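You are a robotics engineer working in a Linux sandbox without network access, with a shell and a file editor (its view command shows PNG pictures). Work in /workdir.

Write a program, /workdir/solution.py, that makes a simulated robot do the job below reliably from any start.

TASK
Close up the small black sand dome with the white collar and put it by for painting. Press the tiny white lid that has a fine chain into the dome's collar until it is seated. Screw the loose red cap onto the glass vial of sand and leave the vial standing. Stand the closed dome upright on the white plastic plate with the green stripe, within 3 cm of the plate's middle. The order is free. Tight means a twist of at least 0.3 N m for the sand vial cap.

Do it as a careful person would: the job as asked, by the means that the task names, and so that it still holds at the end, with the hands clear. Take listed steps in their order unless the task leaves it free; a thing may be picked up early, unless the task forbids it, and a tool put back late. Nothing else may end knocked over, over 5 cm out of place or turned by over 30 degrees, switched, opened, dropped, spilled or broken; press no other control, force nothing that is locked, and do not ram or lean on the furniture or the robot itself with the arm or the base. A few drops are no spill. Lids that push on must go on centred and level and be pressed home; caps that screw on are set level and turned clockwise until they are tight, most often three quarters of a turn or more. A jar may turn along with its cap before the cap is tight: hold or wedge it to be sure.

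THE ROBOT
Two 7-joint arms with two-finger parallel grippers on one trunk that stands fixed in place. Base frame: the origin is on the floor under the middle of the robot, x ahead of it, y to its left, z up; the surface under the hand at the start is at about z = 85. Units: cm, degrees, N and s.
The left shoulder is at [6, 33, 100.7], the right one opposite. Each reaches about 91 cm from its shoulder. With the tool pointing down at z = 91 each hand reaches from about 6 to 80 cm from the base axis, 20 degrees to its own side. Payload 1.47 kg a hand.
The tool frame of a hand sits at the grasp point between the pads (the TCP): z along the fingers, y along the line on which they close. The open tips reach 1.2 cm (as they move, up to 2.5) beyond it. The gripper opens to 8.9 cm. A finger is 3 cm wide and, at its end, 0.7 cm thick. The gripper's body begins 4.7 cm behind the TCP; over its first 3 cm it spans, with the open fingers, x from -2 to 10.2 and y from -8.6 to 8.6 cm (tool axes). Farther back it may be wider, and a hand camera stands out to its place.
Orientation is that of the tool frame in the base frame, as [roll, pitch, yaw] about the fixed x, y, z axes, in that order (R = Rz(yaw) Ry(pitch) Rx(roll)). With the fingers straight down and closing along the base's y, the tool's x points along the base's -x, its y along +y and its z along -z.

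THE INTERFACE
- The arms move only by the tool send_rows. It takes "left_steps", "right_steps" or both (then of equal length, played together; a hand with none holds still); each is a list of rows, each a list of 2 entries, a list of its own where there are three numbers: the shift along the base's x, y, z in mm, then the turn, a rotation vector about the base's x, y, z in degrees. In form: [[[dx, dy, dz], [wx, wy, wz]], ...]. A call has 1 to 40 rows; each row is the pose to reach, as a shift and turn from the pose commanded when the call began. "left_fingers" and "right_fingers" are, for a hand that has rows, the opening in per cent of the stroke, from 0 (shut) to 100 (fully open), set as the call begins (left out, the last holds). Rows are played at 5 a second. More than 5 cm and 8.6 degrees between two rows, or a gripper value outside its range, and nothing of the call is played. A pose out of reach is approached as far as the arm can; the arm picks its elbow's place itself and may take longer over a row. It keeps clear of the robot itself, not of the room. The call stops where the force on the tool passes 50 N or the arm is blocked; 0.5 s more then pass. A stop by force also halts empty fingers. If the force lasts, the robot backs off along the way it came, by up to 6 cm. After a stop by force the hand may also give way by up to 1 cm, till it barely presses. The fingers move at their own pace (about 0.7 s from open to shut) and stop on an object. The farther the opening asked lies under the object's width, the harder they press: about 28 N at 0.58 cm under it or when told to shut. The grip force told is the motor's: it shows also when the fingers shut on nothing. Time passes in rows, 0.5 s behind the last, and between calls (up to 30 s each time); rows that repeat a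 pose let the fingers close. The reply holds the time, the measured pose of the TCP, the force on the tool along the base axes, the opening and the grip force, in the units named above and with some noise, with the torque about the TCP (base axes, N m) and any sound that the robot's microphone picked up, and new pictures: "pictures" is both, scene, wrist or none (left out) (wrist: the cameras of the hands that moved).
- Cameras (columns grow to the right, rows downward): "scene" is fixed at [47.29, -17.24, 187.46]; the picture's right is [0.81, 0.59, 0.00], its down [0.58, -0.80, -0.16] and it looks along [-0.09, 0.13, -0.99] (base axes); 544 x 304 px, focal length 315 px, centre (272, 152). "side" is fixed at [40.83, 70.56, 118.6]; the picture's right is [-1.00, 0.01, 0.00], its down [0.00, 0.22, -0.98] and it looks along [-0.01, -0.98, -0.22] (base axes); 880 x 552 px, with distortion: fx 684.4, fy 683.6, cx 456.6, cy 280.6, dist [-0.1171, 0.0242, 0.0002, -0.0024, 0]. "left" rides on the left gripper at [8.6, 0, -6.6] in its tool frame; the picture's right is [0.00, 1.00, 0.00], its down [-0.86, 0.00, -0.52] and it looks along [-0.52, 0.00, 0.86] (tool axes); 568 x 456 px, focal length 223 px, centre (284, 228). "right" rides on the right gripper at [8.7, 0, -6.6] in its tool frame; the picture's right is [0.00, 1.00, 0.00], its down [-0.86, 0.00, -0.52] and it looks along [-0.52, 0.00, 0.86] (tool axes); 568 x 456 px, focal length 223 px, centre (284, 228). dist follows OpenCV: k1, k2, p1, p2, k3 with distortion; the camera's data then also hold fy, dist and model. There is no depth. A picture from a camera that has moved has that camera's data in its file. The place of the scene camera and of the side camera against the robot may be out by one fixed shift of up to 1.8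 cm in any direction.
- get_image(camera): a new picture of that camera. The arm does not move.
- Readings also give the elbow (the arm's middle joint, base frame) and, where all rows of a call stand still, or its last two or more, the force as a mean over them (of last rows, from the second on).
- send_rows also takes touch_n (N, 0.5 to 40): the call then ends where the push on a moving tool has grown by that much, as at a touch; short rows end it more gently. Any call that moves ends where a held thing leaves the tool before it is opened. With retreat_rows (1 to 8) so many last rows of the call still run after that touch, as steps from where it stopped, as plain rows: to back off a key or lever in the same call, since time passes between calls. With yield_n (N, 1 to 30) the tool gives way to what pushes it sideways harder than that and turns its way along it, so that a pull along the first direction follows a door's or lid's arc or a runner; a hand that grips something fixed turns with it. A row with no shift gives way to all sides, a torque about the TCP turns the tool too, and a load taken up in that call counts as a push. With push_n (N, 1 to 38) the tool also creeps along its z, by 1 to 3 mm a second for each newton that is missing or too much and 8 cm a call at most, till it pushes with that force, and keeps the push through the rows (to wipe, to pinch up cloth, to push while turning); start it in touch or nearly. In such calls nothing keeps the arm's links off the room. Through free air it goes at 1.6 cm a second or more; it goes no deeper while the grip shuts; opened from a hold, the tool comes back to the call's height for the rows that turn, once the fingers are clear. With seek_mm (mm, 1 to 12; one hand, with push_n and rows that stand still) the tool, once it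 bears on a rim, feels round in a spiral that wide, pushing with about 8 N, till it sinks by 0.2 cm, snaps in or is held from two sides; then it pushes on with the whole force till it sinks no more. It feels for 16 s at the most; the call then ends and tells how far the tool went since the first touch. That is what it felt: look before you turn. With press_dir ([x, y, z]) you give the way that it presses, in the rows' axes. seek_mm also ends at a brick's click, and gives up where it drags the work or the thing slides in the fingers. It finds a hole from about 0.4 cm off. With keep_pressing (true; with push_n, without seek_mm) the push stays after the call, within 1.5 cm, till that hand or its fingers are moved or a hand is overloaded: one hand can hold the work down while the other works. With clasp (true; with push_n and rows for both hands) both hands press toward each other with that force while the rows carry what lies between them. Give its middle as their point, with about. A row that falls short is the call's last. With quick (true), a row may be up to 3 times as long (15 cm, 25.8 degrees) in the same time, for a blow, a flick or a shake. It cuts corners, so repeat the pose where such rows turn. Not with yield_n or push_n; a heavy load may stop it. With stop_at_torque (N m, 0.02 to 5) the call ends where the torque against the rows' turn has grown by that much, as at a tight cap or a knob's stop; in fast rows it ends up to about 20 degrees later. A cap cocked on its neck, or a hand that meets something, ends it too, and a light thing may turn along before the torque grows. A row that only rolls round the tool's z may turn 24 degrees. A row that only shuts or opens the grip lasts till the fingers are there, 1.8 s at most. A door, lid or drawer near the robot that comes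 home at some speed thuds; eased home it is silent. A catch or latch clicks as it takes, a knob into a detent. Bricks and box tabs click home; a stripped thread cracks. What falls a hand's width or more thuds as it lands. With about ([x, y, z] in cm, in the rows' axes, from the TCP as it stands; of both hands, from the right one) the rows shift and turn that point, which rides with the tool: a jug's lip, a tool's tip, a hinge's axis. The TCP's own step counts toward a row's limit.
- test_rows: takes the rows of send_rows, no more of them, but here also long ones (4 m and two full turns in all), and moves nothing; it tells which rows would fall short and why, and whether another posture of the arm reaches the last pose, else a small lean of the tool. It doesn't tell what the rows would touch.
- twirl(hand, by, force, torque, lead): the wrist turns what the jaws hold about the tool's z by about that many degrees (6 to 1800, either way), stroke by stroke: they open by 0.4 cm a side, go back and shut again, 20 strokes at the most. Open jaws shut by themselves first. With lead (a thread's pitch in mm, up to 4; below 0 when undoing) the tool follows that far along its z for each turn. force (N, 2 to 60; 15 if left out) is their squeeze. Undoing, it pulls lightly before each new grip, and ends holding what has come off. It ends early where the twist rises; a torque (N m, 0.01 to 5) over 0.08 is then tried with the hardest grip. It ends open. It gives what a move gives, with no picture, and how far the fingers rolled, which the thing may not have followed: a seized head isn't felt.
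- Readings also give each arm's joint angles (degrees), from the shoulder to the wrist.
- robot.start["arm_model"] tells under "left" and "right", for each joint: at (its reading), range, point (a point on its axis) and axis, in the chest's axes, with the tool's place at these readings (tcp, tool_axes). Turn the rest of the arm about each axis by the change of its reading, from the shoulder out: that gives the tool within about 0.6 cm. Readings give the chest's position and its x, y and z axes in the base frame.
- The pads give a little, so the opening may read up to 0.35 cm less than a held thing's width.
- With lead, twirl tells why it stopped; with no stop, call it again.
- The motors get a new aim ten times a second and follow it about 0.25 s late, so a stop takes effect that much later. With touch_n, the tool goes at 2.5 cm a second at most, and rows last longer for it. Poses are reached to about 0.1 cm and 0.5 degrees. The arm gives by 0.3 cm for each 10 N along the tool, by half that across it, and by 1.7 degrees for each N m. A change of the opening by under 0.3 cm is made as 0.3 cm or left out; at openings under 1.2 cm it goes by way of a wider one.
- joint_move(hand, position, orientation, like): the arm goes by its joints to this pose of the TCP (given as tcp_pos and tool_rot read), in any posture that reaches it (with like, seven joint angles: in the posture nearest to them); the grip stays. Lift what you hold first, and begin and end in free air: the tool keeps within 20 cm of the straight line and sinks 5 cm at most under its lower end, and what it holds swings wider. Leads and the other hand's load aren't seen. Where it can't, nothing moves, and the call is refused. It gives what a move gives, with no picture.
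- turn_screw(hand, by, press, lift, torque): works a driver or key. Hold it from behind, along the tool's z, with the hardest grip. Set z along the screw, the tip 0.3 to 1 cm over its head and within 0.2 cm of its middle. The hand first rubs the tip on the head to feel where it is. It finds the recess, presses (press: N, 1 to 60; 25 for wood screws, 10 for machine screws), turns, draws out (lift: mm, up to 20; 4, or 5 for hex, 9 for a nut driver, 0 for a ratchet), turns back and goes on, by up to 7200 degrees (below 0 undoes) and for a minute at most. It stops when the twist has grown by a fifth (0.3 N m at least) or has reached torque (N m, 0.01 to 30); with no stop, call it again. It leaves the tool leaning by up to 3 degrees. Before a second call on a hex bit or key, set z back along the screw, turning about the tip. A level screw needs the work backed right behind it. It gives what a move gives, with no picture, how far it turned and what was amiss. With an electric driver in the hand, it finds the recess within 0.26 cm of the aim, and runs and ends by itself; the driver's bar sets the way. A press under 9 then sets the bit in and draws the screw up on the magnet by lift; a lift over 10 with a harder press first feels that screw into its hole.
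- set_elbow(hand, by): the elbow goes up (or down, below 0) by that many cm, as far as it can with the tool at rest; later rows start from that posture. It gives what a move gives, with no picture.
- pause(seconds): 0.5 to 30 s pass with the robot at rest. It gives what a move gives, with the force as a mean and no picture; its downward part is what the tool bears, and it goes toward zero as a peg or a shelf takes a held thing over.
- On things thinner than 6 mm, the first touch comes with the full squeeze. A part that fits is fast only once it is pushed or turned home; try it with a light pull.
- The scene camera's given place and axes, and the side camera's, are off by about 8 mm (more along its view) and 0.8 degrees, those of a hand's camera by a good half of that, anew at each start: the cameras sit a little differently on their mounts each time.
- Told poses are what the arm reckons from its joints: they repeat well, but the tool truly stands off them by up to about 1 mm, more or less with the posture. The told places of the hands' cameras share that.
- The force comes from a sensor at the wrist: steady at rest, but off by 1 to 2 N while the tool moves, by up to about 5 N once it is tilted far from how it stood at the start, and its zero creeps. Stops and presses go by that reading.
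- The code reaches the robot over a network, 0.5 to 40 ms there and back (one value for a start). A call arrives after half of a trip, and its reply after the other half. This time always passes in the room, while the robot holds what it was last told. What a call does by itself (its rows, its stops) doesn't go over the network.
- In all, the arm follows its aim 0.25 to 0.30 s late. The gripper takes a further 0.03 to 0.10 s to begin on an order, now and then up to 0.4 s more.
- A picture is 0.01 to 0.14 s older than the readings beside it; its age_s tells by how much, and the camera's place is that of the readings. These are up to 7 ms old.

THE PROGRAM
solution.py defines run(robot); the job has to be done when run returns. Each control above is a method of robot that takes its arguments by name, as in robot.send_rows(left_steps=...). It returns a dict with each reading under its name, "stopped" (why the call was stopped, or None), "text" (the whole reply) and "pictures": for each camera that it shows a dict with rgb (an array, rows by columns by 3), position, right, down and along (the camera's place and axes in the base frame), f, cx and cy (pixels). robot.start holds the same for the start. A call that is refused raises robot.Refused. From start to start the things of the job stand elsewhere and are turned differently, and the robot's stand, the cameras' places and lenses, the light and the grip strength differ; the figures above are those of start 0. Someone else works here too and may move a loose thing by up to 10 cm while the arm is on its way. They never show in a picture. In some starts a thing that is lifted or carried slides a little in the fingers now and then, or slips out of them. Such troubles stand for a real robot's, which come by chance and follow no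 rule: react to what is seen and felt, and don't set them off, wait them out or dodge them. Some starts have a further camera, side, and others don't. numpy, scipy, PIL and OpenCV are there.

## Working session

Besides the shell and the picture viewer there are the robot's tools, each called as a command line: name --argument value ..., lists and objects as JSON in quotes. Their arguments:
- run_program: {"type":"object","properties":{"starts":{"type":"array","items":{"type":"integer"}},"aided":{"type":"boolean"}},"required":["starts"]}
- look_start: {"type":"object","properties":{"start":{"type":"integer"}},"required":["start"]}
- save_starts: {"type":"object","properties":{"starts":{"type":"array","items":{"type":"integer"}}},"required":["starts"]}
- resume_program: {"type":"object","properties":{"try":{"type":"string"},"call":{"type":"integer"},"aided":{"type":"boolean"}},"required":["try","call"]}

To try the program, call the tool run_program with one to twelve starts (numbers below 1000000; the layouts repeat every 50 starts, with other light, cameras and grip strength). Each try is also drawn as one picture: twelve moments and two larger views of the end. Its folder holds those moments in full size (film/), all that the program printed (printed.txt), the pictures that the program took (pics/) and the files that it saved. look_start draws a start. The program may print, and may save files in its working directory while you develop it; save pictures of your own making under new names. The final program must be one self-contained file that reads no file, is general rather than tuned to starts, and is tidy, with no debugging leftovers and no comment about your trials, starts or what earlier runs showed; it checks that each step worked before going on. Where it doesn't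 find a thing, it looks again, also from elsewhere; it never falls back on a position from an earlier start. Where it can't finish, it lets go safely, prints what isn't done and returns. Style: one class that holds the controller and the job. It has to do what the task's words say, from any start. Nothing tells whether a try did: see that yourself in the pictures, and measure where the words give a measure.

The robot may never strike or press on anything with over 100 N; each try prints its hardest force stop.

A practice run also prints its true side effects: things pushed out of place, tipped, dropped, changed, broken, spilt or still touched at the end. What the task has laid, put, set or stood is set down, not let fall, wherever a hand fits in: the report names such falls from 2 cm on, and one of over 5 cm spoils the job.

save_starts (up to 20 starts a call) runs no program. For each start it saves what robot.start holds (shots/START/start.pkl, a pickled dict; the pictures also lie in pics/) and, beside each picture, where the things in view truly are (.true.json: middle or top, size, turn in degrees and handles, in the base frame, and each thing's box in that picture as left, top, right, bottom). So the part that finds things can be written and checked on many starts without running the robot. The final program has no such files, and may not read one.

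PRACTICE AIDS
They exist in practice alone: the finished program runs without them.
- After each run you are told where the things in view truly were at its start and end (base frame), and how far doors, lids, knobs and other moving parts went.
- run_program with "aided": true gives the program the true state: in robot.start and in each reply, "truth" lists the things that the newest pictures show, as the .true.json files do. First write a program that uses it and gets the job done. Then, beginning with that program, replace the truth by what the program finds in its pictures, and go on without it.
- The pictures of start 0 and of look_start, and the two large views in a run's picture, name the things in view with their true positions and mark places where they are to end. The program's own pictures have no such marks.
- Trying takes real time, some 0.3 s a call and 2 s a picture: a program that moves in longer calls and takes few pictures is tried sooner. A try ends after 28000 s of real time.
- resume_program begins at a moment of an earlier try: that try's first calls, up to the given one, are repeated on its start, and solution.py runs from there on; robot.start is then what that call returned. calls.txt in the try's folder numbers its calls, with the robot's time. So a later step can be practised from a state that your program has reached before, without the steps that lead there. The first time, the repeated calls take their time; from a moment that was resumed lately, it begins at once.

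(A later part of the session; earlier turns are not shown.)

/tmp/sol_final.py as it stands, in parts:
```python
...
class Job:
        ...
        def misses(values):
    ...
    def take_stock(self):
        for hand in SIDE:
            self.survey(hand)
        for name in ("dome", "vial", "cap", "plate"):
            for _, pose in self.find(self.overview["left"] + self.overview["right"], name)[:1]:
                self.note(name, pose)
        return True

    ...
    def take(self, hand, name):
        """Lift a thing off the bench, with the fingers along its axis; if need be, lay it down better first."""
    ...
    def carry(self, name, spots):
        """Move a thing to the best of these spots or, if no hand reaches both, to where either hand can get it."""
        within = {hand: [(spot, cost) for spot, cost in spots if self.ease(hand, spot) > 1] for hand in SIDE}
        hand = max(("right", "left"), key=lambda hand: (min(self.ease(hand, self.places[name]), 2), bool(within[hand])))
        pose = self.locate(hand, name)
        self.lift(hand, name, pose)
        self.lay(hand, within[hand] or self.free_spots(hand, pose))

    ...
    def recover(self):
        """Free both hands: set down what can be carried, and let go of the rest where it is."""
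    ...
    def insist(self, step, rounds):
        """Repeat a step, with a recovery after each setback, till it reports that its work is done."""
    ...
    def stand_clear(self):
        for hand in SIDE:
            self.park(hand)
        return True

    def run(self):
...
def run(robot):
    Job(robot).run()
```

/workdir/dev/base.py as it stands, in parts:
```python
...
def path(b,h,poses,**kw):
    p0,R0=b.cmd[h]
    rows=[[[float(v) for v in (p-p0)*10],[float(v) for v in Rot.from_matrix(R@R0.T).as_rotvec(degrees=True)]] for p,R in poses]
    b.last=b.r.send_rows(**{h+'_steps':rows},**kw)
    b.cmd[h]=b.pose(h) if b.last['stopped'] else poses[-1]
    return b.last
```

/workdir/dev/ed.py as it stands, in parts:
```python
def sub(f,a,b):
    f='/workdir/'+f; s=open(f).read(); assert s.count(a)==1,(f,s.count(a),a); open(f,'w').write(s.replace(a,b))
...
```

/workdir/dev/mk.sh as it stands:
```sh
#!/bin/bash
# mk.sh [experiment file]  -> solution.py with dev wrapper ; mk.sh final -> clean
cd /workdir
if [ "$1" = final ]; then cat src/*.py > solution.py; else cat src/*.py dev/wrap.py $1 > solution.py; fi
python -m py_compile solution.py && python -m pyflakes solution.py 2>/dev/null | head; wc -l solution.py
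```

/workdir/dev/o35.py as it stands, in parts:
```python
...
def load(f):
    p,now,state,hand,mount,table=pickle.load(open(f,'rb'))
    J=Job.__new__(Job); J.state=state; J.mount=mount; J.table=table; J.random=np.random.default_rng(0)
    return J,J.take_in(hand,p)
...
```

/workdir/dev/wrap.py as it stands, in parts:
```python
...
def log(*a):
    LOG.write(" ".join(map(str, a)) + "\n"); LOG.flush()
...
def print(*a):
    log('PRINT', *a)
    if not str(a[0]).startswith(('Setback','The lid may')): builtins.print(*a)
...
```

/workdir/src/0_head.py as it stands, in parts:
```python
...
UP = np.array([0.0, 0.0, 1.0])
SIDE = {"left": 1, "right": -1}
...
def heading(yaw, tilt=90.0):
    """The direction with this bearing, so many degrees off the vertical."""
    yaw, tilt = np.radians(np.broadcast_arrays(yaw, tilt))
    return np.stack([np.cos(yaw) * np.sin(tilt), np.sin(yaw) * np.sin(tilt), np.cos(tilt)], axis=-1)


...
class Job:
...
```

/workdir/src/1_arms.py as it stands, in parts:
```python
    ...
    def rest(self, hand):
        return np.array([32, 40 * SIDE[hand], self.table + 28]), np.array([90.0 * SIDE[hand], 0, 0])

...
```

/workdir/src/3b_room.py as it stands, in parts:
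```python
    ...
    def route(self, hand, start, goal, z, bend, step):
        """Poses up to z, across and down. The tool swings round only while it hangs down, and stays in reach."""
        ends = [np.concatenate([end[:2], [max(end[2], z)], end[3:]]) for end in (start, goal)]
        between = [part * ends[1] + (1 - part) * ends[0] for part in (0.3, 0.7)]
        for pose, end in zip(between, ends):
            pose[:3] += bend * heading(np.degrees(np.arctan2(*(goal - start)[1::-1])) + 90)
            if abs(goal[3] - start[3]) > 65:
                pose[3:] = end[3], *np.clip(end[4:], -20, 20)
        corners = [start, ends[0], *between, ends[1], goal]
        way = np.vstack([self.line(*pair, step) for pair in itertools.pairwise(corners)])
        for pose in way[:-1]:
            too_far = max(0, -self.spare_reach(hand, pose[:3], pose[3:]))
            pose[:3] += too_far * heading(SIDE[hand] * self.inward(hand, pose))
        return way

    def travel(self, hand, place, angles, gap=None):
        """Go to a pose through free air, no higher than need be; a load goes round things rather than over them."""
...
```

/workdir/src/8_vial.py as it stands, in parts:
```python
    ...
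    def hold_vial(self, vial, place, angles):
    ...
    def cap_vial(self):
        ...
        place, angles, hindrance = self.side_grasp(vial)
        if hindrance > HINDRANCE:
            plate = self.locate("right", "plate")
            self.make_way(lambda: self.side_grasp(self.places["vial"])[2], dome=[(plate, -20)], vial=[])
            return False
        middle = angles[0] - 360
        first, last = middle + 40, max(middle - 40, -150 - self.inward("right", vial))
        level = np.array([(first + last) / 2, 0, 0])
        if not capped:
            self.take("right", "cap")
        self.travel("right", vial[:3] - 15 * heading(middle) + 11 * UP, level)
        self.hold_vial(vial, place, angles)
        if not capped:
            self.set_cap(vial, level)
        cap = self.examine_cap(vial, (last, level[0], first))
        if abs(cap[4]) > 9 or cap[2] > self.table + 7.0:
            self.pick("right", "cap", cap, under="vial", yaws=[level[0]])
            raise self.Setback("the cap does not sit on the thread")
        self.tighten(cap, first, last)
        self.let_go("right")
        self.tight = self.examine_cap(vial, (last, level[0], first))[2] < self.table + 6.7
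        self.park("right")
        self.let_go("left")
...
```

```bash
cd /workdir && ls shots | head -50 | tr '\n' ' '; cat > /tmp/dist.py <<'EOF'
import json,glob,re,numpy as np
P={}
for s in range(50):
    T={}
    for f in glob.glob(f'/workdir/shots/{s}/**/*.true.json',recursive=True):
        d=json.load(open(f)); d=d if isinstance(d,list) else d.get('things',d)
        for t in d:
            if isinstance(t,dict) and 'centre' in t: T[t['name']]=t['centre']
    if T: P[s]=T
for s,T in P.items():
    print(s,*[f"{n.split()[-1]} {T[n][0]:.0f},{T[n][1]:.0f}" for n in ('sand dome','sand vial','styrene plate','sand vial cap','chained dome lid') if n in T],sep='\t')
EOF
python /tmp/dist.py; grep -h "fell short" runs/0[5-8]*_start*/log.txt | cut -c1-150 | sort | uniq -c; grep -l "fell short" runs/0[5-8]*_start*/log.txt
```

```text
0 1 10 11 12 13 14 15 16 17 18 19 2 20 21 22 23 24 25 26 27 28 29 3 4 5 6 7 8 9 0	dome 37,5	vial 34,-18	plate 46,-36	cap 51,-23
1	dome 56,12	vial 50,-14	plate 42,6	cap 56,-13
2	dome 37,7	vial 48,-5	plate 46,-32	cap 51,-23	lid 69,16
3	dome 53,8	vial 38,4	plate 41,-6	cap 56,-13
4	dome 55,8	vial 43,-22	plate 44,-6	cap 56,-18
5	dome 57,-6	vial 51,-13	plate 44,-28	cap 56,-23
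6	dome 52,5	vial 42,2	plate 36,14	cap 51,-13
7	dome 46,-2	vial 48,6	plate 48,-21	cap 56,-18
8	dome 38,-0	vial 45,1	plate 34,-26	cap 51,-23
9	dome 39,7	vial 52,-18	plate 46,-34	cap 51,-23	lid 69,16
10	dome 49,5	vial 53,-13	plate 50,-32	cap 56,-23
11	dome 40,-3	vial 48,-8	plate 37,-29	cap 51,-23	lid 69,16
12	dome 38,14	vial 44,2	plate 36,-10	cap 51,-13	lid 69,26
13	dome 44,-2	vial 39,-18	plate 41,-29	cap 51,-18	lid 69,21
14	dome 31,1	vial 34,-19	plate 36,-12	cap 46,-23	lid 64,16
15	dome 45,-1	vial 54,-2	plate 42,-34	cap 56,-18	lid 74,21
16	dome 42,-5	vial 51,13	plate 39,-17	cap 51,-23	lid 69,16
17	dome 45,7	vial 58,7	plate 44,-18	cap 56,-23	lid 74,16
18	dome 40,7	vial 56,-30	plate 44,-34	cap 56,-23
19	dome 41,9	vial 46,18	plate 42,-8	cap 51,-18
20	dome 44,-1	vial 50,-31	plate 40,-38	cap 51,-23
21	dome 44,6	vial 51,-18	plate 35,-20	cap 51,-13
22	dome 45,-12	vial 43,-22	plate 37,1	cap 51,-23
23	dome 37,11	vial 52,-28	plate 37,-12	cap 51,-18	lid 69,21
24	dome 48,8	vial 32,8	plate 48,-24	cap 51,-13
25	dome 46,2	vial 48,13	plate 35,-28	cap 51,-23	lid 69,16
26	dome 34,-0	vial 32,10	plate 34,-23	cap 46,-18
27	dome 52,-12	vial 57,8	plate 41,-7	cap 56,-23
28	dome 45,8	vial 40,-18	plate 36,9	cap 51,-13
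29	dome 56,11	vial 48,-21	plate 42,12	cap 56,-13
      1       !inspect Setback('the left hand fell short') #264
      1     !let_go Setback('the left hand fell short') #266
      1     !locate Setback('the left hand fell short') #264
      1     !survey Setback('the left hand fell short') #5
      2     raise self.Setback(f"the {hand} hand fell short")
      1   !cap_vial Setback('the left hand fell short') #264
      1   !feel_table Setback('the left hand fell short') #28
      1   !feel_table Setback('the left hand fell short') #31
      1   !feel_table Setback('the left hand fell short') #34
      1   !pick Setback('the left hand fell short') #1
      1   !take_stock Setback('the left hand fell short') #5
      2 <run_path>.Job.Setback: the left hand fell short
      2 PRINT <run_path>.Job.Setback: the left hand fell short
      5 PRINT Setback: the left hand fell short
runs/053_start101/log.txt
runs/053_start79/log.txt
runs/060_start118/log.txt
runs/073_start155/log.txt
runs/074_start157/log.txt
```

View /workdir/start0/pics/000_side.png

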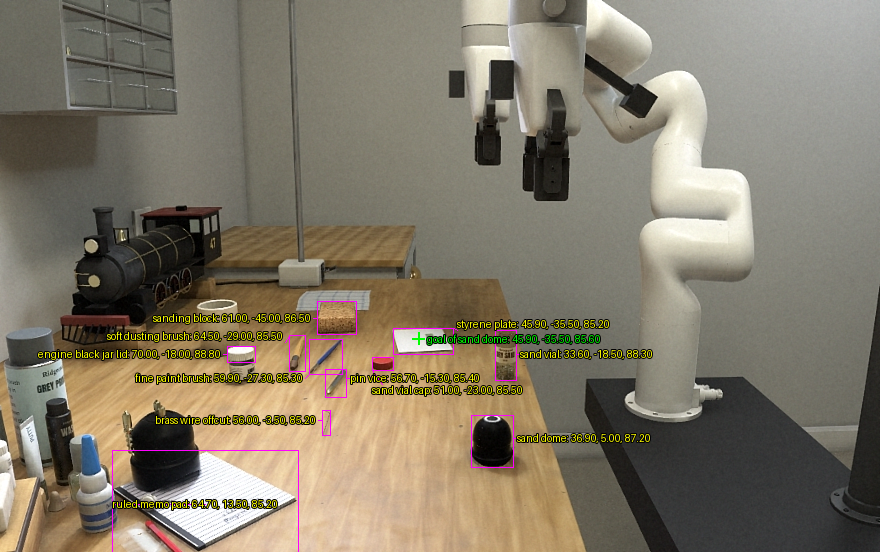

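View /workdir/start0/pics/000_scene.png

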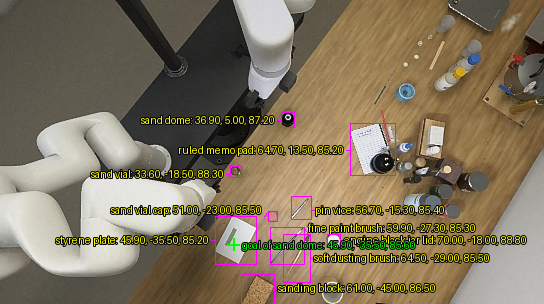

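```bash
cd /workdir && cat > /tmp/side.py <<'EOF'
import pickle,numpy as np
for s in range(30):
    d=pickle.load(open(f'/workdir/shots/{s}/start.pkl','rb'))
    p=d['pictures']
    print(s,{k:np.round(v['position']).astype(int).tolist() for k,v in p.items() if k in('side','scene')}, np.round(d['left_tcp_pos']).astype(int), np.round(d['right_tcp_pos']).astype(int))
EOF
python /tmp/side.py; ls runs/090_start31/pics | head -30
```

```text
0 {'scene': [47, -17, 187], 'side': [41, 71, 119]} [ 32   3 113] [ 36 -29 115]
1 {'scene': [22, -3, 215], 'side': [98, 60, 120]} [ 37  13 117] [ 35 -17 114]
2 {'scene': [32, -29, 182], 'side': [60, -88, 114]} [ 36  15 116] [ 34 -20 112]
3 {'scene': [31, 8, 182], 'side': [75, 77, 122]} [ 36  16 111] [ 37 -12 118]
4 {'scene': [33, 9, 181], 'side': [87, -65, 126]} [ 37  14 115] [ 36 -16 115]
5 {'scene': [47, 5, 182], 'side': [8, -75, 124]} [ 38  10 117] [ 34 -19 115]
6 {'scene': [66, 15, 177], 'side': [94, 61, 117]} [ 34  20 114] [ 37 -13 120]
7 {'scene': [68, 3, 179], 'side': [96, -62, 122]} [ 37  11 115] [ 36 -15 117]
8 {'scene': [71, -6, 178], 'side': [30, -88, 117]} [ 37  13 114] [ 34 -19 119]
9 {'scene': [74, 15, 213], 'side': [42, -91, 130]} [ 38   8 110] [ 34 -20 118]
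10 {'scene': [54, -12, 183], 'side': [48, -88, 120]} [ 37  12 111] [ 34 -19 112]
11 {'scene': [55, 1, 183], 'side': [80, 56, 129]} [ 38   9 113] [ 34 -18 117]
12 {'scene': [48, 18, 181], 'side': [69, -61, 133]} [ 38  26 110] [ 38  -9 119]
13 {'scene': [72, 4, 179], 'side': [20, -82, 130]} [ 48   9 114] [ 31 -24 119]
14 {'scene': [45, -33, 175], 'side': [83, 55, 122]} [ 32   4 114] [ 31 -24 115]
15 {'scene': [45, -18, 187], 'side': [42, 72, 127]} [ 38  11 110] [ 36 -16 110]
16 {'scene': [19, -7, 176], 'side': [27, 73, 115]} [ 42  20 110] [ 40 -23 109]
17 {'scene': [46, 12, 179], 'side': [42, 73, 116]} [ 37  14 109] [ 37 -13 110]
18 {'scene': [67, -54, 212], 'side': [73, -83, 136]} [ 39   7 111] [ 29 -26 120]
19 {'scene': [68, 2, 174], 'side': [73, 66, 131]} [ 32  23 118] [ 37 -12 117]
20 {'scene': [37, 4, 184], 'side': [59, -90, 132]} [ 39   7 115] [ 29 -26 119]
21 {'scene': [62, 0, 182], 'side': [91, 103, 126]} [ 36  15 116] [ 35 -17 120]
22 {'scene': [50, -16, 180], 'side': [11, -75, 121]} [ 32   3 115] [ 30 -25 119]
23 {'scene': [63, 2, 181], 'side': [55, -82, 122]} [ 37  12 113] [ 40 -23 110]
24 {'scene': [43, -16, 187], 'side': [1, -78, 120]} [ 34  20 115] [ 38 -11 117]
25 {'scene': [64, -11, 179], 'side': [43, -84, 123]} [ 41  21 110] [ 35 -18 115]
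26 {'scene': [47, -18, 183], 'side': [82, 60, 121]} [ 36  15 119] [ 36 -14 111]
27 {'scene': [51, -2, 181], 'side': [35, -76, 131]} [ 37  14 117] [ 36 -14 111]
28 {'scene': [62, -5, 180], 'side': [94, 60, 117]} [ 37  12 117] [ 35 -18 116]
29 {'scene': [47, 8, 184], 'side': [96, -54, 131]} [ 35  18 110] [ 38 -11 114]
000_left.json
000_left.png
000_right.json
000_right.png
000_scene.json
000_scene.png
000_side.json
000_side.png
006_left.json
006_left.png
009_left.json
009_left.png
011_left.json
011_left.png
015_left.json
015_left.png
018_left.json
018_left.png
024_right.json
024_right.png
026_right.json
026_right.png
029_right.json
029_right.png
031_right.json
031_right.png
034_right.json
034_right.png
038_left.json
038_left.png
```

View /workdir/runs/090_start31/film.png

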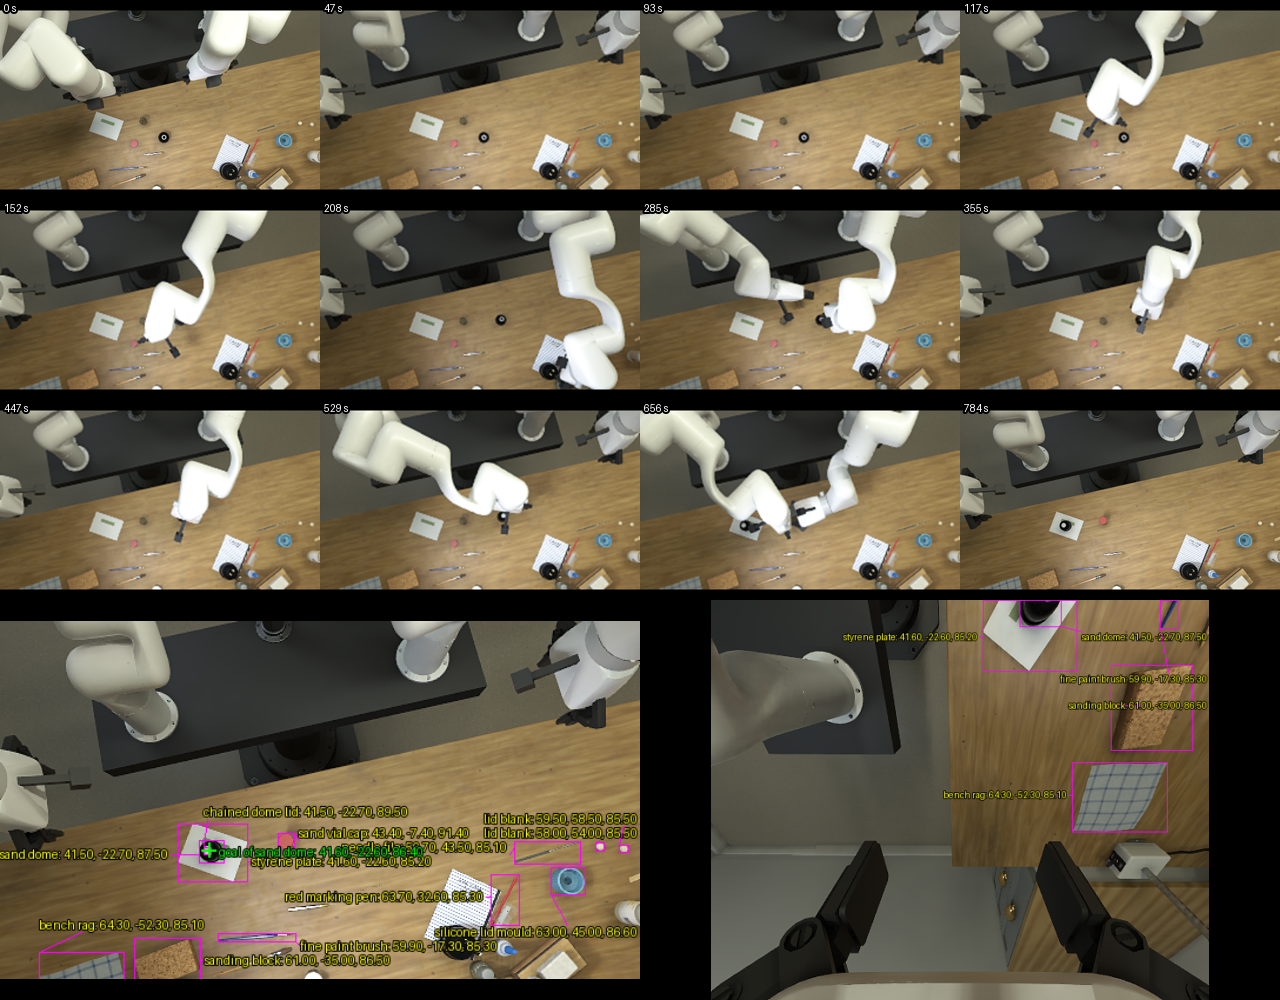

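```bash
cd /workdir && cat dev/ed.py | head -30; python - <<'EOF'
import sys,pickle; sys.path.insert(0,'dev')
from ed import *
d=pickle.load(open('shots/0/start.pkl','rb'))
print([j['range'] for j in d['arm_model']['left']['joints']] if 'joints' in d['arm_model']['left'] else d['arm_model']['left'])
EOF
```

```text
def sub(f,a,b):
    f='/workdir/'+f; s=open(f).read(); assert s.count(a)==1,(f,s.count(a),a); open(f,'w').write(s.replace(a,b))
def rep(f,name,new):
    "replace the method `name` (with decorator) by new text"
    import re
    f='/workdir/'+f; s=open(f).read()
    m=re.search(r'(    @staticmethod\n)?    def '+name+r'\(.*?(?=^    (def |@|# ----)|\Z)',s,re.S|re.M); assert m,name
    open(f,'w').write(s[:m.start()]+(new.strip('\n')+'\n\n' if new else '')+s[m.end():])
{'at': [40.93, -14.04, 7.16, 103.9, 1.72, 90.06, -132.18], 'range': [[-175.0, 175.0], [-116.0, 118.0], [-175.0, 175.0], [-3.0, 181.0], [-175.0, 175.0], [-95.0, 178.0], [-175.0, 175.0]], 'point': [[6.0, 33.0, 0.0], [6.0, 33.0, 0.0], [0.63, 37.66, 28.42], [4.02, 33.85, 29.69], [26.81, 8.29, 37.46], [26.81, 8.29, 37.46], [31.91, 2.66, 27.76]], 'axis': [[0.0, 0.0, -1.0], [0.6551, 0.7555, 0.0], [0.1833, -0.159, -0.9701], [0.7414, 0.6704, 0.0303], [-0.6707, 0.7418, -0.0007], [0.7418, 0.6707, 0.0003], [0.0, -0.0004, 1.0]], 'slides': [False, False, False, False, False, False, False], 'tcp': [31.91, 2.67, 12.78], 'tool_axes': [[-1.0, 0.0011, 0.0], [0.0011, 1.0, 0.0004], [0.0, 0.0004, -1.0]]}
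```

```bash
cd /workdir && python - <<'EOF'
import sys; sys.path.insert(0,'dev')
from ed import *
sub('src/1_arms.py',"np.array([32, 40 * SIDE[hand], self.table + 28])","np.array([32, 54 * SIDE[hand], self.table + 28])")
sub('src/3b_room.py',"            if abs(goal[3] - start[3]) > 65:\n","            if abs(goal[3] - start[3]) > 65 and abs(np.append(start[4:], goal[4:])).max() > 20:\n")
sub('src/8_vial.py','''        if not capped:
            self.take("right", "cap")
        self.travel("right", vial[:3] - 15 * heading(middle) + 11 * UP, level)
        self.hold_vial(vial, place, angles)
''','''        if not capped:
            self.take("right", "cap")
        self.misses.append((place, angles))
        waiting = vial[:3] - 15 * heading(middle) + 11 * UP
        self.travel("right", np.append(max(waiting[0], 30), waiting[1:]), level)
        self.hold_vial(vial, place, angles)
''')
EOF
cat > dev/exp_edge.py <<'EOF'

MOVES = {(31, 1): (28.5, -33), (34, 0): (28.5, 22), (39, 6): (28.5, -6), (55, 8): (42, -40), (41, 9): (42, 29), (37, 11): (52, -38)}
def main(J):
    J.take_stock()
    key = [k for k in MOVES if np.linalg.norm(J.places['dome'][:2] - k) < 1.5]
    if not key:
        return J.run()
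    spot = np.array([*MOVES[key[0]], J.table])
    for k in range(3):
        try:
            if k: J.recover()
            J.carry('vial', [(spot, 0)]); break
        except Job.Setback as e: log('SETUP', e)
    J.stand_clear()
    print('vial set at', J.places['vial'][:2].round(1))
    J.insist(J.take_stock, 3)
    print([J.insist(step, 8) for step in (J.cap_vial, J.put_dome_by)])
    J.insist(J.stand_clear, 3)
EOF
sed -i 's/    if not key:\n//' dev/exp_edge.py; python - <<'EOF'
s=open('/workdir/dev/exp_edge.py').read()
s=s.replace("        return J.run()\n","        J.take_stock = lambda: True\n        return J.run()\n")
open('/workdir/dev/exp_edge.py','w').write(s)
EOF
dev/mk.sh dev/exp_edge.py
```

```text
1468 solution.py
```

run_program --starts '[30,36,214,226,37,204,219,223]' --aided true

```text
start 30: the program ran to its end; ended at 712 s after 310 calls; force stops 0; side effects: none; picture: runs/092_start30/film.png
truly, at the start (base frame, cm): sand dome middle [40.2, -3.2, 87.2], turned 29.0 degrees; sand vial middle [34.1, -26.0, 88.3], turned -178.0 degrees; styrene plate middle [33.7, -18.1, 85.2], turned 165.0 degrees; brass wire offcut middle [51.0, -3.5, 85.2], turned -88.0 degrees; sand vial cap middle [46.0, -23.0, 85.5], turned -90.0 degrees; ruled memo pad middle [59.7, 13.5, 85.2], turned -128.0 degrees; steam dome middle [64.4, 10.6, 89.4], turned -124.0 degrees; pin vice middle [51.7, -15.3, 85.4], turned 84.0 degrees; lid chain toggle middle [61.9, 15.4, 85.6], turned to -9.2 degrees (shut 0.0, open 110.0); chained dome lid middle [63.6, 16.3, 86.0], turned 19.0 degrees; red marking pen middle [58.7, 22.6, 85.3], turned 136.0 degrees; fine paint brush middle [54.9, -27.3, 85.3], turned 82.0 degrees; glue cap middle [67.2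, 18.7, 92.0], turned -78.0 degrees; small parts bag middle [62.4, 21.4, 85.2]; sanding block middle [56.0, -45.0, 86.5], turned -82.0 degrees; cement brush cap middle [70.6, 13.7, 88.3], turned -94.0 degrees
truly, at the end (base frame, cm): sand dome middle [33.7, -18.2, 87.5], turned 18.0 degrees; sand vial middle [34.2, -26.0, 88.3], turned -178.0 degrees; styrene plate middle [33.7, -18.1, 85.2], turned 165.0 degrees; raw lid casting middle [53.0, 53.5, 85.7], turned -90.0 degrees; sand vial cap middle [34.2, -26.0, 91.4], turned -118.0 degrees; raw lid casting middle [54.5, 57.5, 85.7], turned -90.0 degrees; lid blank middle [54.5, 48.5, 85.5], turned -90.0 degrees; lid blank middle [53.0, 44.0, 85.5], turned -90.0 degrees; mixing cup middle [56.0, 62.5, 87.4], turned -90.0 degrees; sanding block middle [56.0, -45.0, 86.5], turned -82.0 degrees; stirring stick middle [60.0, 53.5, 85.1], turned -82.0 degrees; bench rag middle [59.3, -62.3, 85.1], its own corners [[51.7, -54.6, 85.1], [52.8, -70.4, 85.2], [66.5, -69.7, 85.1], [65.4, -54.0, 85.1]], 100% lying open; needle file middle [51.7, 33.5, 85.1], turned -86.0 degrees; silicone lid mould middle [58.0, 35.0, 86.6], turned -90.0 degrees; part-a resin bottle middle [66.5, 45.0, 90.6], turned -80.0 degrees; chained dome lid middle [33.8, -18.1, 89.5], turned -123.0 degrees
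truly, parts that move: lid chain toggle turns from 0 (shut) to 110 (open) degrees: -9.2 at the start, -36.3 to 17.4 on the way, 0.1 at the end; parts box lid turns from 0 (shut) to 105 (open) degrees: -0 at the start, -0 to -0 on the way, -0 at the end; smokebox door turns from 0 (shut) to 100 (open) degrees: 0 at the start, 0 to 0 on the way, 0 at the end; leading wheels turns from 0 (shut) to 360 (open) degrees: -0 at the start, -0 to -0 on the way, -0 at the end
The lid snapped in and stands 0.69 cm over the collar.
The cap holds against a twist of 0.38 N m.
The dome stands 0.1 cm from the plate's middle.
All done.

start 36: the program ran to its end; ended at 728 s after 322 calls; force stops 0; side effects: none; picture: runs/092_start36/film.png
truly, at the start (base frame, cm): sand dome middle [36.1, 3.3, 87.2], turned 108.0 degrees; sand vial middle [35.3, -25.8, 88.3], turned -8.0 degrees; styrene plate middle [35.5, -9.3, 85.2], turned 162.0 degrees; sand vial cap middle [51.0, -23.0, 85.5], turned -90.0 degrees; pin vice middle [56.7, -15.3, 85.4], turned 84.0 degrees; fine paint brush middle [59.9, -27.3, 85.3], turned 82.0 degrees; soft dusting brush middle [64.5, -29.0, 85.5], turned 96.0 degrees; sanding block middle [61.0, -45.0, 86.5], turned -82.0 degrees; engine black jar lid middle [70.0, -18.0, 88.8], turned -90.0 degrees; engine black paint jar middle [70.0, -18.0, 87.0], turned -90.0 degrees; ruled memo pad middle [64.7, 13.5, 85.2], turned -128.0 degrees; steam dome middle [69.4, 10.6, 89.4], turned -124.0 degrees; red marking pen middle [63.7, 22.6, 85.3], turned 136.0 degrees; glue cap middle [72.2, 18.7, 92.0], turned -78.0 degrees; chained dome lid middle [68.6, 16.3, 86.0], turned 19.0 degrees; needle file middle [56.7, 33.5, 85.1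], turned -86.0 degrees
truly, at the end (base frame, cm): sand dome middle [35.6, -9.5, 87.5], turned 109.0 degrees; sand vial middle [35.2, -25.7, 88.3], turned -9.0 degrees; styrene plate middle [35.5, -9.3, 85.2], turned 162.0 degrees; sand vial cap middle [35.2, -25.7, 91.4], turned -109.0 degrees; raw lid casting middle [58.0, 53.5, 85.7], turned -90.0 degrees; raw lid casting middle [59.5, 57.5, 85.7], turned -90.0 degrees; lid blank middle [58.0, 44.0, 85.5], turned -90.0 degrees; lid blank middle [59.5, 48.5, 85.5], turned -90.0 degrees; mixing cup middle [61.0, 62.5, 87.4], turned -90.0 degrees; sanding block middle [61.0, -45.0, 86.5], turned -82.0 degrees; needle file middle [56.7, 33.5, 85.1], turned -86.0 degrees; stirring stick middle [65.0, 53.5, 85.1], turned -82.0 degrees; bench rag middle [64.3, -62.3, 85.1], its own corners [[56.7, -54.6, 85.1], [57.8, -70.4, 85.2], [71.5, -69.7, 85.1], [70.4, -54.0, 85.1]], 100% lying open; part-a bottle cap middle [71.5, 45.0, 95.8], turned -80.0 degrees; part-b bottle cap middle [73.0, 51.5, 95.8], turned -80.0 degrees
truly, parts that move: parts box lid turns from 0 (shut) to 105 (open) degrees: -0 at the start, -0 to -0 on the way, -0 at the end; smokebox door turns from 0 (shut) to 100 (open) degrees: 0 at the start, 0 to 0 on the way, 0 at the end; leading wheels turns from 0 (shut) to 360 (open) degrees: -0 at the start, -0 to -0 on the way, -0 at the end; lid chain toggle turns from 0 (shut) to 110 (open) degrees: -9.2 at the start, -110 to 13.8 on the way, -110 at the end; second lid chain link turns from 0 (shut) to 110 (open) degrees: -0 at the start, -0 to -0 on the way, 0 at the end; first lid chain link turns from 0 (shut) to 110 (open) degrees: -48 at the start, -49.9 to -44.3 on the way, -47.9 at the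 end
The lid snapped in and stands 0.66 cm over the collar.
The cap holds against a twist of 0.38 N m.
The dome stands 0.0 cm from the plate's middle.
All done.

start 214: the program ran to its end; ended at 683 s after 269 calls; force stops 0; side effects: none; picture: runs/092_start214/film.png
truly, at the start (base frame, cm): sand dome middle [31.0, 1.3, 87.2], turned -70.0 degrees; sand vial middle [34.0, -19.1, 88.3], turned 54.0 degrees; styrene plate middle [36.2, -12.1, 85.2], turned -3.0 degrees; brass wire offcut middle [51.0, -3.5, 85.2], turned -88.0 degrees; sand vial cap middle [46.0, -23.0, 85.5], turned -90.0 degrees; steam dome middle [64.4, 10.6, 89.4], turned -124.0 degrees; ruled memo pad middle [59.7, 13.5, 85.2], turned -128.0 degrees; red marking pen middle [58.7, 22.6, 85.3], turned 136.0 degrees; chained dome lid middle [63.6, 16.3, 86.0], turned 19.0 degrees; glue cap middle [67.2, 18.7, 92.0], turned -78.0 degrees; pin vice middle [51.7, -15.3, 85.4], turned 84.0 degrees; small parts bag middle [62.4, 21.4, 85.2]; fine paint brush middle [54.9, -27.3, 85.3], turned 82.0 degrees; needle file middle [51.7, 33.5, 85.1], turned -86.0 degrees; glue bottle middle [67.2, 18.7, 89.1], turned -78.0 degrees; cement brush cap middle [70.6, 13.7, 88.3], turned -94.0 degrees
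truly, at the end (base frame, cm): sand dome middle [42.2, -12.7, 87.5], turned -63.0 degrees; sand vial middle [28.3, -33.1, 88.3], turned 57.0 degrees; styrene plate middle [42.1, -12.9, 85.2], turned -4.0 degrees; sand vial cap middle [28.3, -33.1, 91.4], turned -99.0 degrees; raw lid casting middle [53.0, 53.5, 85.7], turned -90.0 degrees; raw lid casting middle [54.5, 57.5, 85.7], turned -90.0 degrees; lid blank middle [54.5, 48.5, 85.5], turned -90.0 degrees; lid blank middle [53.0, 44.0, 85.5], turned -90.0 degrees; mixing cup middle [56.0, 62.5, 87.4], turned -90.0 degrees; sanding block middle [56.0, -45.0, 86.5], turned -82.0 degrees; part-a bottle cap middle [66.5, 45.0, 95.8], turned -81.0 degrees; stirring stick middle [60.0, 53.5, 85.1], turned -82.0 degrees; bench rag middle [59.3, -62.3, 85.1], its own corners [[51.7, -54.6, 85.1], [52.8, -70.4, 85.2], [66.5, -69.7, 85.1], [65.4, -54.0, 85.1]], 100% lying open; part-b bottle cap middle [68.0, 51.5, 95.8], turned -80.0 degrees; needle file middle [51.7, 33.5, 85.1], turned -86.0 degrees; silicone lid mould middle [58.0, 35.0, 86.6], turned -90.0 degrees
truly, parts that move: parts box lid turns from 0 (shut) to 105 (open) degrees: -0 at the start, -0 to -0 on the way, -0 at the end; smokebox door turns from 0 (shut) to 100 (open) degrees: 0 at the start, 0 to 0 on the way, 0 at the end; locomotive bell turns from 0 (shut) to 50 (open) degrees: 0 at the start, 0 to 0 on the way, 0 at the end; leading wheels turns from 0 (shut) to 360 (open) degrees: -0 at the start, -0 to -0 on the way, -0 at the end; lid chain toggle turns from 0 (shut) to 110 (open) degrees: -9.2 at the start, -9.2 to -9.2 on the way, -9.2 at the end; pressure pot vent valve turns from 0 (shut) to 90 (open) degrees: 0 at the start, 0 to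 0 on the way, 0 at the end; pressure pot latch turns from 0 (shut) to 60 (open) degrees: 0 at the start, 0 to 0 on the way, 0 at the end; pressure pot pump slides from 0 (shut) to 55 (open) mm: -0 at the start, -0 to -0 on the way, -0 at the end
vial set at [ 28.5 -33. ]
The cap holds against a twist of 0.40 N m.
The dome stands 0.1 cm from the plate's middle.
[True, True]

start 226: the program ran to its end; ended at 561 s after 243 calls; force stops 0; side effects: none; picture: runs/092_start226/film.png
truly, at the start (base frame, cm): sand dome middle [34.3, -0.4, 87.2], turned 158.0 degrees; sand vial middle [31.6, 10.3, 88.3], turned 170.0 degrees; styrene plate middle [34.1, -23.0, 85.2], turned -141.0 degrees; sand vial cap middle [46.0, -18.0, 85.5], turned -90.0 degrees; pin vice middle [51.7, -10.3, 85.4], turned 84.0 degrees; ruled memo pad middle [59.7, 18.5, 85.2], turned -128.0 degrees; steam dome middle [64.4, 15.6, 89.4], turned -124.0 degrees; red marking pen middle [58.7, 27.6, 85.3], turned 136.0 degrees; glue cap middle [67.2, 23.7, 92.0], turned -78.0 degrees; fine paint brush middle [54.9, -22.3, 85.3], turned 82.0 degrees; chained dome lid middle [63.6, 21.3, 86.0], turned 19.0 degrees; needle file middle [51.7, 38.5, 85.1], turned -86.0 degrees; engine black jar lid middle [65.0, -13.0, 88.8], turned -90.0 degrees; small parts bag middle [62.4, 26.4, 85.2]; soft dusting brush middle [59.5, -24.0, 85.5], turned 96.0 degrees; glue bottle middle [67.2, 23.7, 89.1], turned -78.0 degrees
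truly, at the end (base frame, cm): sand dome middle [34.2, -23.0, 87.5], turned 161.0 degrees; sand vial middle [28.5, 22.0, 88.3], turned 169.0 degrees; styrene plate middle [34.1, -23.0, 85.2], turned -141.0 degrees; raw lid casting middle [53.0, 58.5, 85.7], turned -90.0 degrees; lid blank middle [53.0, 49.0, 85.5], turned -90.0 degrees; lid blank middle [54.5, 53.5, 85.5], turned -90.0 degrees; mixing cup middle [56.0, 67.5, 87.4], turned -90.0 degrees; needle file middle [51.7, 38.5, 85.1], turned -86.0 degrees; sanding block middle [56.0, -40.0, 86.5], turned -82.0 degrees; part-a bottle cap middle [66.5, 50.0, 95.8], turned -80.0 degrees; sand vial cap middle [28.5, 22.0, 91.4], turned -74.0 degrees; bench rag middle [59.3, -57.3, 85.1], its own corners [[51.7, -49.6, 85.1], [52.8, -65.4, 85.2], [66.5, -64.7, 85.1], [65.4, -49.0, 85.1]], 100% lying open; stirring stick middle [60.0, 58.5, 85.1], turned -82.0 degrees; part-b bottle cap middle [68.0, 56.5, 95.8], turned -80.0 degrees; silicone lid mould middle [58.0, 40.0, 86.6], turned -90.0 degrees; part-a resin bottle middle [66.5, 50.0, 90.6], turned -80.0 degrees
truly, parts that move: bench lamp switch turns from -24 (shut) to 24 (open) degrees: 24 at the start, 24 to 24 on the way, 24 at the end; parts box lid turns from 0 (shut) to 105 (open) degrees: -0 at the start, -0 to -0 on the way, -0 at the end; smokebox door turns from 0 (shut) to 100 (open) degrees: 0 at the start, 0 to 0 on the way, 0 at the end; first driving wheels turns from 0 (shut) to 360 (open) degrees: -0 at the start, -0 to -0 on the way, -0 at the end; leading wheels turns from 0 (shut) to 360 (open) degrees: -0 at the start, -0 to -0 on the way, -0 at the end; lid chain toggle turns from 0 (shut) to 110 (open) degrees: -9.2 at the start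, -9.2 to -9.2 on the way, -9.2 at the end
vial set at [28.5 22. ]
The cap holds against a twist of 0.38 N m.
The dome stands 0.1 cm from the plate's middle.
[True, True]

start 37: the program ran to its end; ended at 564 s after 251 calls; force stops 0; side effects: none; picture: runs/092_start37/film.png
truly, at the start (base frame, cm): sand dome middle [39.1, 5.7, 87.2], turned -45.0 degrees; sand vial middle [41.2, -9.2, 88.3], turned 11.0 degrees; styrene plate middle [31.5, -31.1, 85.2], turned 25.0 degrees; sand vial cap middle [46.0, -18.0, 85.5], turned -90.0 degrees; fine paint brush middle [54.9, -22.3, 85.3], turned 82.0 degrees; sanding block middle [56.0, -40.0, 86.5], turned -82.0 degrees; soft dusting brush middle [59.5, -24.0, 85.5], turned 96.0 degrees; pin vice middle [51.7, -10.3, 85.4], turned 84.0 degrees; engine black jar lid middle [65.0, -13.0, 88.8], turned -90.0 degrees; engine black paint jar middle [65.0, -13.0, 87.0], turned -90.0 degrees; brush pot middle [72.0, -25.0, 88.7], turned -90.0 degrees; steam dome middle [64.4, 15.6, 89.4], turned -124.0 degrees; ruled memo pad middle [59.7, 18.5, 85.2], turned -128.0 degrees; glue cap middle [67.2, 23.7, 92.0], turned -78.0 degrees; red marking pen middle [58.7, 27.6, 85.3], turned 136.0 degrees; chained dome lid middle [63.6, 21.3, 86.0], turned 19.0 degrees
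truly, at the end (base frame, cm): sand dome middle [31.5, -31.0, 87.5], turned -41.0 degrees; sand vial middle [28.6, -5.9, 88.3], turned 7.0 degrees; styrene plate middle [31.5, -31.1, 85.2], turned 25.0 degrees; raw lid casting middle [53.0, 58.5, 85.7], turned -90.0 degrees; lid blank middle [53.0, 49.0, 85.5], turned -90.0 degrees; lid blank middle [54.5, 53.5, 85.5], turned -90.0 degrees; raw lid casting middle [54.5, 62.5, 85.7], turned -90.0 degrees; mixing cup middle [56.0, 67.5, 87.4], turned -90.0 degrees; needle file middle [51.7, 38.5, 85.1], turned -86.0 degrees; sanding block middle [56.0, -40.0, 86.5], turned -82.0 degrees; part-a bottle cap middle [66.5, 50.0, 95.8], turned -80.0 degrees; bench rag middle [59.3, -57.3, 85.1], its own corners [[51.7, -49.6, 85.1], [52.8, -65.4, 85.2], [66.5, -64.7, 85.1], [65.4, -49.0, 85.1]], 100% lying open; stirring stick middle [60.0, 58.5, 85.1], turned -82.0 degrees; part-b bottle cap middle [68.0, 56.5, 95.8], turned -80.0 degrees; silicone lid mould middle [58.0, 40.0, 86.6], turned -90.0 degrees; part-a resin bottle middle [66.5, 50.0, 90.6], turned -80.0 degrees
truly, parts that move: bench lamp switch turns from -24 (shut) to 24 (open) degrees: 24 at the start, 24 to 24 on the way, 24 at the end; parts box lid turns from 0 (shut) to 105 (open) degrees: -0 at the start, -0 to -0 on the way, -0 at the end; smokebox door turns from 0 (shut) to 100 (open) degrees: 0 at the start, 0 to 0 on the way, 0 at the end; first driving wheels turns from 0 (shut) to 360 (open) degrees: -0 at the start, -0 to -0 on the way, -0 at the end; leading wheels turns from 0 (shut) to 360 (open) degrees: -0 at the start, -0 to -0 on the way, -0 at the end; lid chain toggle turns from 0 (shut) to 110 (open) degrees: -9.2 at the start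, -9.2 to -9.2 on the way, -9.2 at the end
vial set at [28.5 -6. ]
The cap holds against a twist of 0.38 N m.
The dome stands 0.1 cm from the plate's middle.
[True, True]

start 204: the program ran to its end; ended at 539 s after 220 calls; force stops 0; side effects: none; picture: runs/092_start204/film.png
truly, at the start (base frame, cm): sand dome middle [54.8, 8.5, 87.2], turned -120.0 degrees; sand vial middle [42.8, -21.9, 88.3], turned 72.0 degrees; styrene plate middle [44.4, -5.7, 85.2], turned 5.0 degrees; sand vial cap middle [56.0, -18.0, 85.5], turned -90.0 degrees; brass wire offcut middle [61.0, 1.5, 85.2], turned -88.0 degrees; pin vice middle [61.7, -10.3, 85.4], turned 84.0 degrees; fine paint brush middle [64.9, -22.4, 85.3], turned 82.0 degrees; ruled memo pad middle [69.7, 18.5, 85.2], turned -128.0 degrees
truly, at the end (base frame, cm): sand dome middle [44.5, -5.6, 87.5], turned -106.0 degrees; sand vial middle [41.9, -40.1, 88.3], turned 75.0 degrees; styrene plate middle [44.4, -5.7, 85.2], turned 5.0 degrees; sand vial cap middle [41.9, -40.1, 91.4], turned -118.0 degrees; needle file middle [61.7, 38.5, 85.1], turned -86.0 degrees
truly, parts that move: lid chain toggle turns from 0 (shut) to 110 (open) degrees: -9.2 at the start, -9.2 to -9.2 on the way, -9.2 at the end; locomotive bell turns from 0 (shut) to 50 (open) degrees: 0 at the start, 0 to 0 on the way, 0 at the end; smokebox door turns from 0 (shut) to 100 (open) degrees: 0 at the start, 0 to 0 on the way, 0 at the end; first driving wheels turns from 0 (shut) to 360 (open) degrees: -0 at the start, -0 to -0 on the way, -0 at the end; bench lamp switch turns from -24 (shut) to 24 (open) degrees: 24 at the start, 24 to 24 on the way, 24 at the end
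vial set at [ 42.  -40.1]
The cap holds against a twist of 0.39 N m.
The dome stands 0.1 cm from the plate's middle.
[True, True]

start 219: the program ran to its end; ended at 749 s after 313 calls; force stops 0; side effects: none; picture: runs/092_start219/film.png
truly, at the start (base frame, cm): sand dome middle [41.2, 9.4, 87.2], turned -169.0 degrees; sand vial middle [46.1, 17.9, 88.3], turned 99.0 degrees; styrene plate middle [42.3, -8.2, 85.2], turned -163.0 degrees; sand vial cap middle [51.0, -18.0, 85.5], turned -90.0 degrees; needle file middle [56.7, 38.5, 85.1], turned -86.0 degrees; pin vice middle [56.7, -10.3, 85.4], turned 84.0 degrees; red marking pen middle [63.7, 27.6, 85.3], turned 136.0 degrees; brass wire offcut middle [56.0, 1.5, 85.2], turned -88.0 degrees; ruled memo pad middle [64.7, 18.5, 85.2], turned -128.0 degrees; lid chain toggle middle [66.9, 20.4, 85.6], turned to -9.2 degrees (shut 0.0, open 110.0); silicone lid mould middle [63.0, 40.0, 86.6], turned -90.0 degrees; steam dome middle [69.4, 15.6, 89.4], turned -124.0 degrees; glue cap middle [72.2, 23.7, 92.0], turned -78.0 degrees; small parts bag middle [67.4, 26.4, 85.2]; chained dome lid middle [68.6, 21.3, 86.0], turned 19.0 degrees; fine paint brush middle [59.9, -22.3, 85.3], turned 82.0 degrees
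truly, at the end (base frame, cm): sand dome middle [40.2, -13.0, 87.5], turned -168.0 degrees; sand vial middle [56.3, 5.7, 88.3], turned 87.0 degrees; styrene plate middle [40.0, -13.1, 85.2], turned -163.0 degrees; needle file middle [56.7, 38.5, 85.1], turned -86.0 degrees; sanding block middle [61.0, -40.0, 86.5], turned -82.0 degrees; bench rag middle [64.3, -57.3, 85.1], its own corners [[56.7, -49.6, 85.1], [57.8, -65.4, 85.2], [71.5, -64.7, 85.1], [70.4, -49.0, 85.1]], 100% lying open
truly, parts that move: lid chain toggle turns from 0 (shut) to 110 (open) degrees: -9.2 at the start, -9.2 to -9.2 on the way, -9.2 at the end; parts box lid turns from 0 (shut) to 105 (open) degrees: -0 at the start, -0 to -0 on the way, -0 at the end; locomotive bell turns from 0 (shut) to 50 (open) degrees: 0 at the start, 0 to 0 on the way, 0 at the end; smokebox door turns from 0 (shut) to 100 (open) degrees: 0 at the start, 0 to 0 on the way, 0 at the end; first driving wheels turns from 0 (shut) to 360 (open) degrees: -0 at the start, -0 to -0 on the way, -0 at the end; leading wheels turns from 0 (shut) to 360 (open) degrees: -0 at the start, -0 to -0 on the way, -0 at the end
vial set at [42.1 29. ]
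The cap holds against a twist of 0.39 N m.
The dome stands 0.1 cm from the plate's middle.
[True, True]

start 223: the program ran to its end; ended at 1648 s after 691 calls; force stops 0; side effects: none; picture: runs/092_start223/film.png
truly, at the start (base frame, cm): sand dome middle [36.7, 10.9, 87.2], turned 145.0 degrees; sand vial middle [51.9, -27.5, 88.3], turned 21.0 degrees; styrene plate middle [37.0, -11.6, 85.2], turned 8.0 degrees; sand vial cap middle [51.0, -18.0, 85.5], turned -90.0 degrees; brass wire offcut middle [56.0, 1.5, 85.2], turned -88.0 degrees; pin vice middle [56.7, -10.3, 85.4], turned 84.0 degrees; fine paint brush middle [59.9, -22.3, 85.3], turned 82.0 degrees; steam dome middle [69.4, 15.6, 89.4], turned -124.0 degrees; ruled memo pad middle [64.7, 18.5, 85.2], turned -128.0 degrees
truly, at the end (base frame, cm): sand dome middle [37.2, -11.5, 87.5], turned 144.0 degrees; sand vial middle [52.0, -38.1, 88.3], turned 4.0 degrees; styrene plate middle [37.0, -11.6, 85.2], turned 8.0 degrees; raw lid casting middle [58.0, 58.5, 85.7], turned -90.0 degrees; lid blank middle [58.0, 49.0, 85.5], turned -90.0 degrees; lid blank middle [59.5, 53.5, 85.5], turned -90.0 degrees; raw lid casting middle [59.5, 62.5, 85.7], turned -90.0 degrees; needle file middle [56.7, 38.5, 85.1], turned -86.0 degrees; mixing cup middle [61.0, 67.5, 87.4], turned -90.0 degrees; sanding block middle [61.0, -40.0, 86.5], turned -82.0 degrees; bench rag middle [64.3, -57.3, 85.1], its own corners [[56.7, -49.6, 85.1], [57.8, -65.4, 85.2], [71.5, -64.7, 85.1], [70.4, -49.0, 85.1]], 100% lying open; part-a bottle cap middle [71.5, 50.0, 95.8], turned -80.0 degrees; silicone lid mould middle [63.0, 40.0, 86.6], turned -90.0 degrees; stirring stick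 middle [65.0, 58.5, 85.1], turned -82.0 degrees; part-b bottle cap middle [73.0, 56.5, 95.8], turned -80.0 degrees
truly, parts that move: parts box lid turns from 0 (shut) to 105 (open) degrees: -0 at the start, -0 to -0 on the way, -0 at the end; smokebox door turns from 0 (shut) to 100 (open) degrees: 0 at the start, 0 to 0 on the way, 0 at the end; first driving wheels turns from 0 (shut) to 360 (open) degrees: -0 at the start, -0 to -0 on the way, -0 at the end; lid chain toggle turns from 0 (shut) to 110 (open) degrees: -9.2 at the start, -9.2 to -9.2 on the way, -9.2 at the end; bench lamp switch turns from -24 (shut) to 24 (open) degrees: 24 at the start, 24 to 24 on the way, 24 at the end
vial set at [ 52. -38.]
The dome stands 0.3 cm from the plate's middle.
[False, True]
```

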